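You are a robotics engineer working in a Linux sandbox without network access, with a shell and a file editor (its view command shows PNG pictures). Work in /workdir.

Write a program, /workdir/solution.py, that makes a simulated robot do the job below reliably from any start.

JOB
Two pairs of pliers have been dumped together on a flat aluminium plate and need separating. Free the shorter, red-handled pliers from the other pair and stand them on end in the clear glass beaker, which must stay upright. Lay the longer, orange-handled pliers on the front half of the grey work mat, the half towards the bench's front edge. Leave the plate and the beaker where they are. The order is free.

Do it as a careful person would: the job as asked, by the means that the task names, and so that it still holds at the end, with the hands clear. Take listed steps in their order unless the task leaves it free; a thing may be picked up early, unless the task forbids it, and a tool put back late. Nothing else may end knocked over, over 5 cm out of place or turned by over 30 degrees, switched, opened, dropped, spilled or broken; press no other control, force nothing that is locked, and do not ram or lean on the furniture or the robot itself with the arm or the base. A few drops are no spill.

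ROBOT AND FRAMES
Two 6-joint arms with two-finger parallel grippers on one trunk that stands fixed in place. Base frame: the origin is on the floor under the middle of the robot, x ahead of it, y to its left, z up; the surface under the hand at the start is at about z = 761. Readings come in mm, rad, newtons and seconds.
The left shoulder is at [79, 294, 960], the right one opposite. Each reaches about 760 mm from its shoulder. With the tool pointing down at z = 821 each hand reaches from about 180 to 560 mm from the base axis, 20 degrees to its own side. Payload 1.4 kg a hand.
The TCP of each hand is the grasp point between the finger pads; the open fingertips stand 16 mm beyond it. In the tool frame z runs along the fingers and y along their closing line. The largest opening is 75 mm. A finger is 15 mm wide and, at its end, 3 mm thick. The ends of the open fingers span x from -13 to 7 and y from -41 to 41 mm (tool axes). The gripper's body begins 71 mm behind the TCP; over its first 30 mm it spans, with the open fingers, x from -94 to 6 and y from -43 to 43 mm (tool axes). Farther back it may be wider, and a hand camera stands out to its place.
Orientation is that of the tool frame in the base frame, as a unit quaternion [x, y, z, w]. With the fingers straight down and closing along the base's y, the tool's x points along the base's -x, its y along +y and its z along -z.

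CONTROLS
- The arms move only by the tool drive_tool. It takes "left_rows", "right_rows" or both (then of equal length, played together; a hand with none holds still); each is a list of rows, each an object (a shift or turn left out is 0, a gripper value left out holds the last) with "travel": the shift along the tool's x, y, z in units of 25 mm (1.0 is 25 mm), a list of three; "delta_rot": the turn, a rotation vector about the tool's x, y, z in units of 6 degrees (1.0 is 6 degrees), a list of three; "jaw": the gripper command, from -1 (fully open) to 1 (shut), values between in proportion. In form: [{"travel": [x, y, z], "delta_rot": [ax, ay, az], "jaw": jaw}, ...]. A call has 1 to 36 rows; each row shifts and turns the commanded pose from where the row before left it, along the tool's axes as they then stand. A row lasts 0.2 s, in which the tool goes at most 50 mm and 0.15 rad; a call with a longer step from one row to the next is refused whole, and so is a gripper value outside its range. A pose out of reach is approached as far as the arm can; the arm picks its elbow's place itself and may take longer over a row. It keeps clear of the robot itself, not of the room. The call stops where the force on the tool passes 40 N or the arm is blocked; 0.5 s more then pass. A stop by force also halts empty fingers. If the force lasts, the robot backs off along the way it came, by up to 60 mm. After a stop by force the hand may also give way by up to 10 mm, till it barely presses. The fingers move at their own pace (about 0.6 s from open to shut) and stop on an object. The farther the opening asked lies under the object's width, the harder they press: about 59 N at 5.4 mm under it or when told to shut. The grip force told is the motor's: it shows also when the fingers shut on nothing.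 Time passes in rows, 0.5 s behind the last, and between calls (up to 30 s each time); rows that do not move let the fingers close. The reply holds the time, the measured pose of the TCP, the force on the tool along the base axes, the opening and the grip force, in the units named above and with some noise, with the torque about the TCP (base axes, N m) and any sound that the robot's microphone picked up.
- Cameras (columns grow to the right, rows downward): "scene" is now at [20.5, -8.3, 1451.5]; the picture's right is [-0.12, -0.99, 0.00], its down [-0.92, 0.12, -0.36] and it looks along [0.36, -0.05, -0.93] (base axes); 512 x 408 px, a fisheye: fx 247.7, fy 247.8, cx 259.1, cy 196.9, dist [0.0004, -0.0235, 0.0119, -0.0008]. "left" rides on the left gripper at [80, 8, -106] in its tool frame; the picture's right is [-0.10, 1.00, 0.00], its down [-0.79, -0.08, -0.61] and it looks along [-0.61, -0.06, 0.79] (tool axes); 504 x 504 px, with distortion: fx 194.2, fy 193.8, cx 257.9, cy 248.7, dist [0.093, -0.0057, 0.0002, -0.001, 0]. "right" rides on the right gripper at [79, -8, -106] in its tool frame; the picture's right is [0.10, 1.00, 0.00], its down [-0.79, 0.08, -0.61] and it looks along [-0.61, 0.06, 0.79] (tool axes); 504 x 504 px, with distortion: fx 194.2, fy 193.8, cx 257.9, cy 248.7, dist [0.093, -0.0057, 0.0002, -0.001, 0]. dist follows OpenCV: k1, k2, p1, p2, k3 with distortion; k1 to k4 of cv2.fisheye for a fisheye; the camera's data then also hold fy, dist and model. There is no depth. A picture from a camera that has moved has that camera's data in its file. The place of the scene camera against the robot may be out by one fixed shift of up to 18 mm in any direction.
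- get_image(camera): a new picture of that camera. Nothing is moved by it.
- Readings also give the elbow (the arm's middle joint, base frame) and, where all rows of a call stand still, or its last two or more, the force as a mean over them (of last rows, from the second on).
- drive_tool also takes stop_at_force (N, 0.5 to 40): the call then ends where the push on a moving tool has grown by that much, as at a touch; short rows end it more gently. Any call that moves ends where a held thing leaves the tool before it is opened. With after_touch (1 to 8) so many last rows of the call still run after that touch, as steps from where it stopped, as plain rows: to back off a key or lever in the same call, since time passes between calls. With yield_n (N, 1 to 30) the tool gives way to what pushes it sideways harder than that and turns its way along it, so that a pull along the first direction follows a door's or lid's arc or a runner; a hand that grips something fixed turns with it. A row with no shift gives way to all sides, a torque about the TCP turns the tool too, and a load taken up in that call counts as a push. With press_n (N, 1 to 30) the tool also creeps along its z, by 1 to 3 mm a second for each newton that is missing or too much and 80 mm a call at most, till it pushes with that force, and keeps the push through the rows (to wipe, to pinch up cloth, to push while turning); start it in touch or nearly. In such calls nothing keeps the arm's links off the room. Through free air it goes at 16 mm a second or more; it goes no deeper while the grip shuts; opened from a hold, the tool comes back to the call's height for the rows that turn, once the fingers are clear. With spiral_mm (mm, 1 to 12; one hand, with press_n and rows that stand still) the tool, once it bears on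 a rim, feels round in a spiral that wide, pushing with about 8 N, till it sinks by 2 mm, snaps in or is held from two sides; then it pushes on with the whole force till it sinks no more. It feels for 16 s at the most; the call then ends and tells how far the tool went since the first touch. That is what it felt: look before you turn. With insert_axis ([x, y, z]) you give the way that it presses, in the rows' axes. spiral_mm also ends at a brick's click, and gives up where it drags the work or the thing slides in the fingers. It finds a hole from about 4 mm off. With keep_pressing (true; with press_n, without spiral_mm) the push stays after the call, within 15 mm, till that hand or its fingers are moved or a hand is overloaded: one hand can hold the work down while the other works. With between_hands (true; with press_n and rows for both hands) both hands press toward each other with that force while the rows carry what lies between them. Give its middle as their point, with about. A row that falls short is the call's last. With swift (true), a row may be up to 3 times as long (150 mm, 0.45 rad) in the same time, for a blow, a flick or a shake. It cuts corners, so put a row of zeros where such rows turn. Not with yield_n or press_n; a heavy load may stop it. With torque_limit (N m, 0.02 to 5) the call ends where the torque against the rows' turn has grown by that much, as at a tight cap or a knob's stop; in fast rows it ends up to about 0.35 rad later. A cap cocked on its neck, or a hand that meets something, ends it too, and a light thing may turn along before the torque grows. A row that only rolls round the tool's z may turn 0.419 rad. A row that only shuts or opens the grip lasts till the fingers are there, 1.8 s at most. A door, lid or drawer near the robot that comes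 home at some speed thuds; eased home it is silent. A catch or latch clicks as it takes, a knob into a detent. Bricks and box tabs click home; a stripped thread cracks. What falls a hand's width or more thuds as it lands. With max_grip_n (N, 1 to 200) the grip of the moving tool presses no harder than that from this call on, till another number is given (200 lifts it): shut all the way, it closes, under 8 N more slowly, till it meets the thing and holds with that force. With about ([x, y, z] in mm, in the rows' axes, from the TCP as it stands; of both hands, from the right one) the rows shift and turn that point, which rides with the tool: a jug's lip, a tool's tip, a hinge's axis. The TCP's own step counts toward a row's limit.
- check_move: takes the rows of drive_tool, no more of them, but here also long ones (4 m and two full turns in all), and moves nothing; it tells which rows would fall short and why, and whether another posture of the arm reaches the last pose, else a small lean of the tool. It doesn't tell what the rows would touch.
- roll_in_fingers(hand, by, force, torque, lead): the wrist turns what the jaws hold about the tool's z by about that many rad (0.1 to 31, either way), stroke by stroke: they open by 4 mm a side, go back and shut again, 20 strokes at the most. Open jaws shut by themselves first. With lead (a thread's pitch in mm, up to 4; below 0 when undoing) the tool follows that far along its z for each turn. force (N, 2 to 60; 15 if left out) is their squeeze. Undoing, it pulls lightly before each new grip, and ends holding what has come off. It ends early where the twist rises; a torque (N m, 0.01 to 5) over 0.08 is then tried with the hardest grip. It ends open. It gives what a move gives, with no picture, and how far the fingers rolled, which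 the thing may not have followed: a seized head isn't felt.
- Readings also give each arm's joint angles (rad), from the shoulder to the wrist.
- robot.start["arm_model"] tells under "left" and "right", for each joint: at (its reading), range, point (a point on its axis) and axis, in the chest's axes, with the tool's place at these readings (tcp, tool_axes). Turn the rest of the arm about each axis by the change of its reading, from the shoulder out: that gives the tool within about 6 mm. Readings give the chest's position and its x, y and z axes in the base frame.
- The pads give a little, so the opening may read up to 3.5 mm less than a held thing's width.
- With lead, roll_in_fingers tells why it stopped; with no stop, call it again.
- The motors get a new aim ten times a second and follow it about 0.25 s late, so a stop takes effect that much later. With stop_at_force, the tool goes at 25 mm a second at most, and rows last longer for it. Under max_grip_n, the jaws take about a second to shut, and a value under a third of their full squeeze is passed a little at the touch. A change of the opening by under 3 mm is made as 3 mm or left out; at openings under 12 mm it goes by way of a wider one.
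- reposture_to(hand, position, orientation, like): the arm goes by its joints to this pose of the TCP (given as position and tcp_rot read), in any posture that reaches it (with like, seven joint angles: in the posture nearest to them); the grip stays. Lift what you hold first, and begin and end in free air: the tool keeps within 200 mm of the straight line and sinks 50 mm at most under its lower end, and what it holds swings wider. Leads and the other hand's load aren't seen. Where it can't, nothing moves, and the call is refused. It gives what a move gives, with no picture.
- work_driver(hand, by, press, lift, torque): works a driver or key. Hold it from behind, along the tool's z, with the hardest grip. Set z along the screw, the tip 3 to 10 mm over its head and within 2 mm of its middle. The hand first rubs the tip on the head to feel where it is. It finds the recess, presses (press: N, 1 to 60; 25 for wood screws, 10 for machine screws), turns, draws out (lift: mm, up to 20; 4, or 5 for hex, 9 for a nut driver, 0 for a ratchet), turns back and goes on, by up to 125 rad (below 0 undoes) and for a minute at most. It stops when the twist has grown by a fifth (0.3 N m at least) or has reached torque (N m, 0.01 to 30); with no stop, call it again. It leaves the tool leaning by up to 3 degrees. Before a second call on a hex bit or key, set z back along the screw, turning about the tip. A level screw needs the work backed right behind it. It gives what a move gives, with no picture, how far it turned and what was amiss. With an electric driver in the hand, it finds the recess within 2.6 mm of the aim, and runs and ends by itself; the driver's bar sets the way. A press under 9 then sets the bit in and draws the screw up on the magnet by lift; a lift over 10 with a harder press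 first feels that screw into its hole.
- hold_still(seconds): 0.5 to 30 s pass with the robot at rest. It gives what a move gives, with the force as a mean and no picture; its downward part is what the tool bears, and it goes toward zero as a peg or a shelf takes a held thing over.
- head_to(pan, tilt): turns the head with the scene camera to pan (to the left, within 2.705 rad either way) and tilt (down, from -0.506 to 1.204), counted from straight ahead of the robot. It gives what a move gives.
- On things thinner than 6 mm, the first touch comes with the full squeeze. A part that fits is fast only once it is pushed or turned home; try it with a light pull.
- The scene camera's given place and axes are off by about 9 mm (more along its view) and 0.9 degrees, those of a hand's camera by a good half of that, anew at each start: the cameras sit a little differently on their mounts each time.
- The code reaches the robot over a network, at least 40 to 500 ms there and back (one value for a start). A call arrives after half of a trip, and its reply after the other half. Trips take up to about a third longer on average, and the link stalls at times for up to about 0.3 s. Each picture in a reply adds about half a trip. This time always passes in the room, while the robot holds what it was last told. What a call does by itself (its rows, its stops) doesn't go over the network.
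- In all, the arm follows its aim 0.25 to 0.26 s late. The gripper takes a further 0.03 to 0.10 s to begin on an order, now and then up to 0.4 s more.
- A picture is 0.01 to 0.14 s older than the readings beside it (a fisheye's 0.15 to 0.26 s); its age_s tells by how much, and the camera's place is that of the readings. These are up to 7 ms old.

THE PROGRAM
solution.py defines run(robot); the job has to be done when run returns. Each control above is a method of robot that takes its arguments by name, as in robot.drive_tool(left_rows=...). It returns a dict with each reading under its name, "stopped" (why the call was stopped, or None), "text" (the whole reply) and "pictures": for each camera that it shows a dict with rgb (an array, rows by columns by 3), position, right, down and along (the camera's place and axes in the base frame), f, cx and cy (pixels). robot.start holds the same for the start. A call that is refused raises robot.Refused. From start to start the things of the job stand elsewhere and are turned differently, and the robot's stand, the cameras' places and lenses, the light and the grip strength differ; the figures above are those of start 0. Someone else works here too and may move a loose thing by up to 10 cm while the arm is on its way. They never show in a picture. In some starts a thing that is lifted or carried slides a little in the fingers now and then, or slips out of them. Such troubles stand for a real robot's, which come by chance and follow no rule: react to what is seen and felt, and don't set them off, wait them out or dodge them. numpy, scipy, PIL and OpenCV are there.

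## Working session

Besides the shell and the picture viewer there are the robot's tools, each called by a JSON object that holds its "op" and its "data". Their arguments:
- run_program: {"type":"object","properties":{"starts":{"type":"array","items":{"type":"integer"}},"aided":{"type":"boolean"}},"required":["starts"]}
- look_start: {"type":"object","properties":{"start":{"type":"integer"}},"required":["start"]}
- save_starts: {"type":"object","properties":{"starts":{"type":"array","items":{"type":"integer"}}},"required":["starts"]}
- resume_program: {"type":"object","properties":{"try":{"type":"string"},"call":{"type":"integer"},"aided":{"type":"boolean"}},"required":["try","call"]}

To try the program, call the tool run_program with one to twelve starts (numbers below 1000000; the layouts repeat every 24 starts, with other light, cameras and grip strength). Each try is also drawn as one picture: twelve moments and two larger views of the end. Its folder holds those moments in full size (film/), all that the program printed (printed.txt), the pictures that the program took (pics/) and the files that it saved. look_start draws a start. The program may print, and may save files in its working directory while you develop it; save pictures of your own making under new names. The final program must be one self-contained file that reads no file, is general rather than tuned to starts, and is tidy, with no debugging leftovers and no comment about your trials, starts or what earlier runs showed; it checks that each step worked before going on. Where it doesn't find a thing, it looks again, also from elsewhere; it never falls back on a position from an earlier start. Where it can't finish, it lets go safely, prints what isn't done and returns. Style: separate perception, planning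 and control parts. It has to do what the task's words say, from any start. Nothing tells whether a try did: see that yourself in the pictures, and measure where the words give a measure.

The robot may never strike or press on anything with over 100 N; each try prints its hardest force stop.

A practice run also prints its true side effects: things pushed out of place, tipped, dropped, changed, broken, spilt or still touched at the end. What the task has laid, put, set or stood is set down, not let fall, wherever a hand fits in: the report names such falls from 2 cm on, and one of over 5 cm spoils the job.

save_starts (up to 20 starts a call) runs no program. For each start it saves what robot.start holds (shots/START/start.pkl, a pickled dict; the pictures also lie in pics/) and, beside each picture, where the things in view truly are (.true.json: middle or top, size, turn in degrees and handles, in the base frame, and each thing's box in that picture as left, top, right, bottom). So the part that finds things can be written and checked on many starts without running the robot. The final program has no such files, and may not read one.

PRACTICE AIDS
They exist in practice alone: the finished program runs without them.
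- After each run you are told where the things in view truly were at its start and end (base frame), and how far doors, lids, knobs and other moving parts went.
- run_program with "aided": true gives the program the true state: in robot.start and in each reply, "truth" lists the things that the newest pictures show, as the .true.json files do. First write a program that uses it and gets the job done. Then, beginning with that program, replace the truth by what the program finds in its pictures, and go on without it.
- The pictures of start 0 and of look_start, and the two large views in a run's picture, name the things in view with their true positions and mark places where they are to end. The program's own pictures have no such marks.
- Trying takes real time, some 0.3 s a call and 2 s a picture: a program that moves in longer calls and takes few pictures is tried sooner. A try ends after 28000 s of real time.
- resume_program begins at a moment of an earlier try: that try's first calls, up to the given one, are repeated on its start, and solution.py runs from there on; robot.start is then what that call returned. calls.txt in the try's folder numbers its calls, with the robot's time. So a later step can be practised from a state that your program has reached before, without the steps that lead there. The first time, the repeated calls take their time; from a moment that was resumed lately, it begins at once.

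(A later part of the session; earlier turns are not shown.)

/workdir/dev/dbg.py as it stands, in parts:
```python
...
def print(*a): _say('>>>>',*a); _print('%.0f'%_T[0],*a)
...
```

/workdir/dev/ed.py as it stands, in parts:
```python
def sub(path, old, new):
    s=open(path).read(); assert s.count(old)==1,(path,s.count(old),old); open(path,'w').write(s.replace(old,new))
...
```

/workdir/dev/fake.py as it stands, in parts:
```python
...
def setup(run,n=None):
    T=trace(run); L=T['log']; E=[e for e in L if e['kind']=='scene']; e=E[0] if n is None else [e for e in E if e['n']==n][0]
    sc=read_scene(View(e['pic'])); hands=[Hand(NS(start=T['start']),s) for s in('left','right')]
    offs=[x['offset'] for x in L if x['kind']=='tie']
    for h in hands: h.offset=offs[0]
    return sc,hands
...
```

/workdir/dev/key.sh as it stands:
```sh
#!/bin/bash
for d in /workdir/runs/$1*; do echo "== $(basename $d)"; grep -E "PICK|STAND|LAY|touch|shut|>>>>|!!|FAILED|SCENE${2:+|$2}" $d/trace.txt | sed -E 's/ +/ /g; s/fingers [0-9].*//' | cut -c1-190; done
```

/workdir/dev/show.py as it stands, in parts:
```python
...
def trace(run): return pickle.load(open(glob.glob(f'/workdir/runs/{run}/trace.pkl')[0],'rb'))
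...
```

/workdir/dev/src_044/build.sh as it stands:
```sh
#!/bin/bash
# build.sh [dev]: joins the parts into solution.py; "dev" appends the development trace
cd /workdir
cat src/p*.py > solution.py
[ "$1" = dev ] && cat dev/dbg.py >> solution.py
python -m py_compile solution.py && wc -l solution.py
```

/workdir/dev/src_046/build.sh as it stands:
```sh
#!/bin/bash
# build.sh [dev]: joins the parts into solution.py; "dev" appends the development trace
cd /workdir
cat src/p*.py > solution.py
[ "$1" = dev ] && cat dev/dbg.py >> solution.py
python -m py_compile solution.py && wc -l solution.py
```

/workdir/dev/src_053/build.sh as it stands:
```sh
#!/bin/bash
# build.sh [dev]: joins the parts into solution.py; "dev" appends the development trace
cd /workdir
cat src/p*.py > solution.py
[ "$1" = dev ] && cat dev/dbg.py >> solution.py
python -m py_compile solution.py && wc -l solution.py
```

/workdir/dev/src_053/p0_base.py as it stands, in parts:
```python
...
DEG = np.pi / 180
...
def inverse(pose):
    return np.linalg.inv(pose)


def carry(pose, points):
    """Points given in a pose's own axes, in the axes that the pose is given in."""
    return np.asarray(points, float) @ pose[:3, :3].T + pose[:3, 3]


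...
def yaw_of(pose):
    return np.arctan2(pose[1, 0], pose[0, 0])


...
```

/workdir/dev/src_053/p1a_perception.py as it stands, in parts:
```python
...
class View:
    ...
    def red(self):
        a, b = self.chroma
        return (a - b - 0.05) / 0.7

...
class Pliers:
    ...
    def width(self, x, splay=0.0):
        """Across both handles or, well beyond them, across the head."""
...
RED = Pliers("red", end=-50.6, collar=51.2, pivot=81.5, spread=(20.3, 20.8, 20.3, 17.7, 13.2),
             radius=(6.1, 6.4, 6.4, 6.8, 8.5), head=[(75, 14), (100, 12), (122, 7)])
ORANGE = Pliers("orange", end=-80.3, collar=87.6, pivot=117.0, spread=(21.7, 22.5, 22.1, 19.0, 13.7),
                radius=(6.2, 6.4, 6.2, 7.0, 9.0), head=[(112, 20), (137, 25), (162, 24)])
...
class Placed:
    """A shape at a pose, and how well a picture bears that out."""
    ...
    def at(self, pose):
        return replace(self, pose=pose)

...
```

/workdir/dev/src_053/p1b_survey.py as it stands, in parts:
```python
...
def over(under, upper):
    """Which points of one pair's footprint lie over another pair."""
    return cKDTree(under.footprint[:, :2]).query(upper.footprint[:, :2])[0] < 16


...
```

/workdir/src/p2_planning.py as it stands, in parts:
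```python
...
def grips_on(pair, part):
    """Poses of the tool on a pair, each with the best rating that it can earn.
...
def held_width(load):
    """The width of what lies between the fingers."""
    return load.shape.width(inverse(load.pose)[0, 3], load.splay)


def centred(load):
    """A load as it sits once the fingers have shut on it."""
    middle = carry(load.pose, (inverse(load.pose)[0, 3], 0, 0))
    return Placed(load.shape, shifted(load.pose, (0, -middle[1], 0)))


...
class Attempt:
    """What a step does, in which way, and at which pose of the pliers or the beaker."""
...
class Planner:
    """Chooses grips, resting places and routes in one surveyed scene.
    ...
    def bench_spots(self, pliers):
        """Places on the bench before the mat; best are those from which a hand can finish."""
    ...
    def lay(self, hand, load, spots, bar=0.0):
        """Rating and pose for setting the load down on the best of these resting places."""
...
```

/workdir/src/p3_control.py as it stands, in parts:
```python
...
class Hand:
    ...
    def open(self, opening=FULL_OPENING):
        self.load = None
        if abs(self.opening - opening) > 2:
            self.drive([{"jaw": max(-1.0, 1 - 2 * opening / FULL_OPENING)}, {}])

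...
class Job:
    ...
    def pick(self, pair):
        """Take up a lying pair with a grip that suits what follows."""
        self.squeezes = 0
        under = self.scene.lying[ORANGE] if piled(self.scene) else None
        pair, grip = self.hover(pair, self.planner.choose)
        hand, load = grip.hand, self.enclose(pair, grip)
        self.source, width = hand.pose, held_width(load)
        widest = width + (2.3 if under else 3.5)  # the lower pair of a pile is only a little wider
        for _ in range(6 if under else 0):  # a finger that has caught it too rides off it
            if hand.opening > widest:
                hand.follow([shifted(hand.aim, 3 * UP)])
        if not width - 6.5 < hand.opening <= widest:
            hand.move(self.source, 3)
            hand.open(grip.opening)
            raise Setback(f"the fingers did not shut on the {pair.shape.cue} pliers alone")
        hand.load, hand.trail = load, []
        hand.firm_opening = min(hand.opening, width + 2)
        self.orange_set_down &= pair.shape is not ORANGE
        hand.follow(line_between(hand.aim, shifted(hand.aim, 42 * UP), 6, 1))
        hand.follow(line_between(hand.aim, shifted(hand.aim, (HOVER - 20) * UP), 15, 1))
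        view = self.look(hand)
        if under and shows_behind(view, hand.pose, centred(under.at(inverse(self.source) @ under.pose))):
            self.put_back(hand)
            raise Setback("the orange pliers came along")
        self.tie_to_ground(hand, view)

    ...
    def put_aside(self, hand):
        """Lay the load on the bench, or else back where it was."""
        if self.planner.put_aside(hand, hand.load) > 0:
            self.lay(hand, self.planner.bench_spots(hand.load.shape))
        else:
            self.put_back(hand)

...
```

```bash
cd /workdir && cat > dev/t_excess.py <<'EOF'
import sys,pickle,glob,time,os
exec(''.join(open(f).read() for f in sorted(glob.glob('/workdir/src/p*.py'))))
def P(p): return Placed(RED if p['cue']=='red' else ORANGE,p['pose'],p['splay'])
out=[]
for run in sorted(glob.glob('/workdir/runs/0[2-5]*')):
    if not os.path.exists(run+'/trace.pkl'): continue
    log=pickle.load(open(run+'/trace.pkl','rb'))['log']; under=red=None; prev=None
    for i,e in enumerate(log):
        if e['kind']=='scene' and e['scene']:
            ly={p['cue']:P(p) for p in e['scene']['lying']}; under=ly.get('orange'); red=ly.get('red')
        if e['kind']=='near' and e['m']['hits']>=max(30,.65*e['m']['visible']):
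            if e['m']['cue']=='orange': under=P(e['m'])
            else: red=P(e['m'])
        if e['kind']=='look':
            if e['load'] and e['load']['cue']=='red' and prev and not prev['load'] and under and red and over(under,red)[1::3].any():
                l=P(e['load']); x=inverse(l.pose)[0,3]
                xo=carry(inverse(under.pose)@red.pose,(x,0,0))[0]
                out.append((round(e['opening']-held_width(l),1),e['opening'],round(x,1),round(ORANGE.width(xo),1),os.path.basename(run),e['n']))
            prev=e
out.sort(reverse=True)
for o in out[:22]: print(*o)
print(np.percentile([o[0] for o in out if o[1]>40],[0,5,25,50,75,95]))
print(sorted([o[1] for o in out if o[1]>40])[-16:])
EOF
python dev/t_excess.py
```

```text
5.1 57.4 8.6 56.2 040_start91 8
4.7 56.9 8.9 56.2 040_start93 8
4.6 56.8 9.0 56.6 020_start15 18
3.5 56.2 5.8 56.4 053_start95 8
2.5 54.9 7.5 56.2 040_start83 8
2.4 54.7 8.6 56.3 032_start71 8
2.4 54.7 8.3 56.6 035_start24 13
2.1 53.2 15.4 48.0 027_start27 18
2.0 54.3 8.2 56.6 021_start24 13
2.0 54.2 9.0 56.2 035_start60 8
1.9 55.2 1.0 57.7 039_start80 18
1.9 54.4 7.0 56.3 032_start68 8
1.8 54.3 7.4 56.3 040_start92 8
1.8 54.0 9.3 56.2 032_start67 8
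1.8 54.0 9.2 55.3 023_start47 14
1.7 54.2 7.5 56.4 040_start84 8
1.7 54.2 7.3 56.3 053_start102 8
1.7 54.1 7.7 56.3 044_start89 8
1.6 54.0 8.1 56.3 032_start66 8
1.6 54.0 7.6 56.4 032_start64 8
1.6 54.0 7.6 56.3 031_start54 8
1.6 54.0 7.5 55.8 023_start32 30
[-1.5 -0.1  0.5  1.   1.4  2.4]
[54.2, 54.2, 54.3, 54.3, 54.4, 54.5, 54.6, 54.7, 54.7, 54.7, 54.9, 55.2, 56.2, 56.8, 56.9, 57.4]
```

```bash
cd /workdir && sed -i 's/(2.3 if under else 3.5)/(2.8 if under else 3.5)/' src/p3_control.py && src/build.sh dev && tail -5 runs/053_start95/calls.txt && grep -n "head_to" runs/053_start95/calls.txt | head -12
```

```text
1933 solution.py
1268 1571.3 s drive_tool
1269 1573.0 s drive_tool
1270 1576.6 s drive_tool
1271 1577.8 s head_to
1272 1577.9 s get_image
3:3 8.1 s head_to
39:39 67.0 s head_to
67:67 117.2 s head_to
128:128 218.5 s head_to
153:153 257.4 s head_to
213:213 340.9 s head_to
268:268 420.1 s head_to
302:302 469.8 s head_to
330:330 514.1 s head_to
381:381 573.4 s head_to
437:437 637.2 s head_to
491:491 699.3 s head_to
```

{"op": "resume_program", "data": {"try": "053_start95", "call": 267}}

```text
start 95: the program ran to its end; ended at 602 s after 145 calls; force stops 0; side effects: none; picture: runs/054_start95/film.png
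truly, at the start (base frame, mm): pliers middle [420.0, 35.0, 789.0], turned -91.0 degrees; water pump pliers middle [420.0, 29.0, 777.0], turned -90.0 degrees; grey work mat top [630.0, 165.0, 762.0], turned -90.0 degrees; lab beaker middle [396.0, -164.0, 808.0], turned -118.0 degrees; aluminium cooling plate middle [420.0, 30.0, 765.0], turned -90.0 degrees; nail brush middle [560.0, -185.0, 778.0], turned -85.0 degrees; cotton swab middle [595.0, -95.0, 764.0], turned -10.0 degrees; battery cell middle [582.0, 506.0, 799.0], turned -90.0 degrees; solder spool middle [591.0, -296.0, 782.0], turned -60.0 degrees; cell rack middle [565.0, 540.0, 776.0], turned -90.0 degrees; battery cell middle [582.0, 574.0, 799.0], turned -20.0 degrees; cotton swab middle [646.0, -172.0, 763.0], turned -3.0 degrees; led board middle [650.0, -85.0, 764.0], turned -90.0 degrees; cotton swab middle [642.0, -194.0, 763.0], turned 4.0 degrees; battery pack middle [620.0, 425.0, 816.0], turned 60.0 degrees; big fan flashlight cooling fan middle [587.0, 189.0, 940.0], turned to -0.0 degrees (shut 0.0, open 360.0)
truly, at the end (base frame, mm): pliers middle [404.0, -158.0, 850.0], turned -113.0 degrees; beaker top [392.0, -165.0, 765.0], turned -111.0 degrees; water pump pliers middle [566.0, 85.0, 770.0], turned 93.0 degrees; grey work mat top [630.0, 165.0, 762.0], turned -90.0 degrees; lab beaker middle [393.0, -163.0, 808.0], turned -111.0 degrees; battery cell middle [582.0, 506.0, 799.0], turned -90.0 degrees; cell rack middle [565.0, 540.0, 776.0], turned -90.0 degrees; battery pack middle [620.0, 425.0, 816.0], turned 60.0 degrees; solder spool middle [591.0, -296.0, 782.0], turned -60.0 degrees; battery cell middle [582.0, 574.0, 799.0], turned -20.0 degrees; soldering iron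 cord middle [593.0, -500.0, 767.0]; big fan flashlight middle [623.0, 178.0, 882.0], turned 73.0 degrees
truly, parts that move: big fan flashlight cooling fan turns from 0 (shut) to 360 (open) degrees: -0 at the start, -0 to -0 on the way, -0 at the end; big fan flashlight button slides from 0 (shut) to 1 (open) mm: -0 at the start, -0 to -0 on the way, -0 at the end; fine tweezers arm turns from 0 (shut) to 2 (open) degrees: -0 at the start, -0 to -0 on the way, -0 at the end; charger go key slides from 0 (shut) to 2 (open) mm: -0 at the start, -0 to -0 on the way, -0 at the end; charger lid turns from 0 (shut) to 105 (open) degrees: -0 at the start, -0 to -0 on the way, -0 at the end
T 602
```

```bash
cd /workdir && dev/key.sh 054 | sed -E 's/plate.*False//' | cut -c1-130
```

```text
== 054_start95
421.7 #3 SCENE  {'orange': [312, 250, 769, 67, 10, 94], 'red': [418, 245, 769, 88, 0, 94]}
421.7 PICK red ['handles', 'finish'] ('1.02', 'left', 12, 1, 25, 0.0, 74)
434.1 PICK red ['handles', 'finish'] ('1.02', 'left', 12, 1, 25, 0.0, 75)
436.5 #5 plate FAILED 13/16
441.5 #6 plate FAILED 9/14
444.6 #7 plate FAILED 3/13
444.6 #7 ground FAILED 21/32
451.1 touch True F 4.4 tips z 761.6 lag [ 2.5 -2. 11.3]
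452.5 shut 54.0 
456.4 STAND 1.06 -90 dip 26
486.1 touch True F -1.4 lowest z 763.9 ypr [ -62.5 88.5 -152.2] lag [ 0.5 2.4 -2.3]
499.8 #14 SCENE plate [405.3 49.2] rim [ 380.3 -146.8] stands True {'orange': [312, 250, 769, 67, 10, 94]}
499.8 PICK orange ['handles'] ('0.30', 'left', 82, 1, -10, 0.0, 74)
499.8 PICK orange ['head'] ('0.90', 'left', 88, -1, 13, -0.1, 75)
507.7 PICK orange ['handles'] ('0.30', 'left', 82, 1, -10, 0.0, 74)
507.7 PICK orange ['head'] ('0.90', 'left', 88, -1, 12, -0.0, 75)
518.2 touch True F 5.3 tips z 764.0 lag [ 4.9 -1. 11. ]
520.2 shut 48.2 
532.8 #19 SCENE plate [405.3 48.9] rim [ 380.2 -147. ] stands True {'orange': [317, 253, 769, 67, 0, 94]}
532.8 PICK orange ['handles', 'finish'] ('0.78', 'left', 50, 1, 12, 0.0, 74)
545.8 PICK orange ['handles', 'finish'] ('0.80', 'left', 66, 1, 0, 0.0, 75)
560.9 touch True F 8.6 tips z 765.2 lag [ 1.7 -2.2 10.6]
562.5 shut 50.0 
566.4 LAY 0.81 (array([551.4, 99.8, 775.7]), array([ 92., 0., -15.]))
587.4 touch True F 2.4 lowest z 766.5 ypr [ 92.5 0.1 -15.4] lag [-4.9 3.8 7.6]
602.2 #29 SCENE plate [405.4 48.8] rim [ 380.5 -147.3] stands True {'orange': [557, 64, 769, 92, 0, 94]}
```

```bash
cd /workdir && cat dev/fake.py
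```

```text
from show import *
from types import SimpleNamespace as NS
def setup(run,n=None):
    T=trace(run); L=T['log']; E=[e for e in L if e['kind']=='scene']; e=E[0] if n is None else [e for e in E if e['n']==n][0]
    sc=read_scene(View(e['pic'])); hands=[Hand(NS(start=T['start']),s) for s in('left','right')]
    offs=[x['offset'] for x in L if x['kind']=='tie']
    for h in hands: h.offset=offs[0]
    return sc,hands
def gstr(r): return r and ('%.2f'%r.rating,r.hand.side,r.attempt.kind,round(carry(r.pose,FINGER_END)[:,0].mean()),int(np.sign(r.pose[0,0])),round(np.degrees(np.arcsin(r.pose[2,0]))),float(round(r.pose[1,3],1)),round(r.opening))
```

```bash
cd /workdir/dev && cat > t_c.py <<'EOF'
from fake import *
sc,hands=setup('053_start95',65)
red=sc.lying[RED]; grip=[g for g,_ in grips_on(red,'head')][4]; load=centred(red.at(inverse(grip)))
for misses in ([],[Attempt('handles',('left',True),red.pose)]*2):
    p=Planner(sc,hands,misses); r,s=p.lay(hands[0],load,p.bench_spots(RED))
    print(len(misses),round(r,2),s[:3,3].round(),round(yaw_of(s)/DEG))
EOF
python t_c.py
```

```text
0 1.02 [416. 244. 769.] 90
2 0.16 [416. 244. 769.] 90
```

```bash
cd /workdir && python - <<'EOF'
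exec(open('dev/ed.py').read())
sub('src/p3_control.py','''        """Lay the load on the bench, or else back where it was."""
        if self.planner.put_aside(hand, hand.load) > 0:
            self.lay(hand, self.planner.bench_spots(hand.load.shape))
''','''        """Lay the load on the bench, where its handles are worth a new try, or else back where it was."""
        if self.planner.put_aside(hand, hand.load) > 0:
            self.lay(hand, self.planner.bench_spots(hand.load.shape))
            self.misses = [miss for miss in self.misses if miss.kind != "handles"]
''')
EOF
awk 'length>105' src/p*.py; src/build.sh && cp solution.py dev/solution_final_2.py && python -m pyflakes solution.py 2>&1 | head; sed -n 1,103p solution.py
```

```text
        """Lay the load on the bench, where its handles are worth a new try, or else back where it was."""
1852 solution.py
python3.13: No module named pyflakes
"""Separate two pairs of pliers: red on end into the beaker, orange onto the mat.

The file has four parts: geometry, perception, planning and control.
Lengths are in mm, angles in rad, poses are 4 x 4 matrices. The "world" is
the base frame as the scene camera sees it; each hand is tied to that world
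anew with every picture that it takes.
"""
import itertools
from contextlib import contextmanager
from dataclasses import dataclass, replace
from functools import cached_property

import cv2
import numpy as np
from scipy import ndimage
from scipy.interpolate import CubicSpline
from scipy.spatial import cKDTree
from scipy.spatial.transform import Rotation

# ============================================================================
# Geometry
# ============================================================================

DEG = np.pi / 180
UP = np.array([0.0, 0.0, 1.0])

BENCH_Z = 761.0
MAT_Z = BENCH_Z + 1.0
PLATE_Z = BENCH_Z + 8.0
MAT_SIZE = (368.5, 594.0)
PLATE_SIZE = (130.0, 240.0)
RIM_RADIUS = 34.0
RIM_Z = BENCH_Z + 93.5
BEAKER_DEPTH = 89.5

FULL_OPENING = 75.0
FINGER_THICKNESS = 3.0
FINGER_END = np.array([[7.0, 0.0, 16.0], [-12.0, 0.0, 16.0]])


def frame(position=(0, 0, 0), turn=(0, 0, 0)):
    """A pose from a position and a rotation vector or matrix."""
    turn = np.asarray(turn, float)
    pose = np.eye(4)
    pose[:3, :3] = turn if turn.ndim == 2 else Rotation.from_rotvec(turn).as_matrix()
    pose[:3, 3] = position
    return pose


def level_frame(x, y, z, yaw=0.0):
    return frame((x, y, z), (0, 0, yaw))


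def flattened(pose, z):
    return level_frame(pose[0, 3], pose[1, 3], z, yaw_of(pose))


def shifted(pose, shift):
    """The pose moved along the world's axes."""
    return frame(shift) @ pose


def inverse(pose):
    return np.linalg.inv(pose)


def carry(pose, points):
    """Points given in a pose's own axes, in the axes that the pose is given in."""
    return np.asarray(points, float) @ pose[:3, :3].T + pose[:3, 3]


def unit(vectors):
    vectors = np.asarray(vectors, float)
    return vectors / (np.linalg.norm(vectors, axis=-1, keepdims=True) + 1e-12)


def yaw_of(pose):
    return np.arctan2(pose[1, 0], pose[0, 0])


def turn_between(start, end):
    """The rotation vector from one pose to another, in the first one's axes."""
    return Rotation.from_matrix(start[:3, :3].T @ end[:3, :3]).as_rotvec()


def gap(first, second):
    """Distance and angle between two poses."""
    return (np.linalg.norm(first[:3, 3] - second[:3, 3]),
            np.linalg.norm(turn_between(first, second)))


def line_between(start, end, step, turn_step):
    """Evenly spaced poses after start, up to and including end."""
    distance, angle = gap(start, end)
    count = max(1, int(np.ceil(max(distance / step, angle / turn_step))))
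    share = np.arange(1, count + 1)[:, None] / count
    poses = np.tile(np.eye(4), (count, 1, 1))
    turns = Rotation.from_rotvec(share * turn_between(start, end)).as_matrix()
    poses[:, :3, :3] = start[:3, :3] @ turns
    poses[:, :3, 3] = start[:3, 3] + share * (end[:3, 3] - start[:3, 3])
    return poses
```

```bash
cd /workdir && python - <<'EOF'
exec(open('dev/ed.py').read())
sub('src/p3_control.py','"""Lay the load on the bench, where its handles are worth a new try, or else back where it was."""','"""Lay the load on the bench for a fresh try at its handles, or else back where it was."""')
EOF
awk 'length>105' src/p*.py; src/build.sh && cp solution.py dev/solution_final_2.py; grep -c "_say\|_LOG\|pickle\|open(" solution.py; grep -n "open(" solution.py | head -20
```

```text
1852 solution.py
9
1445:    def open(self, opening=FULL_OPENING):
1587:            hand.open()
1600:        hand.open(grip.opening)
1619:        grip.hand.open(grip.opening)
1634:            hand.open(grip.opening)
1655:        hand.open()
1711:        hand.open()
1743:        hand.open(hand.opening + 12)
1831:                hand.open()
```

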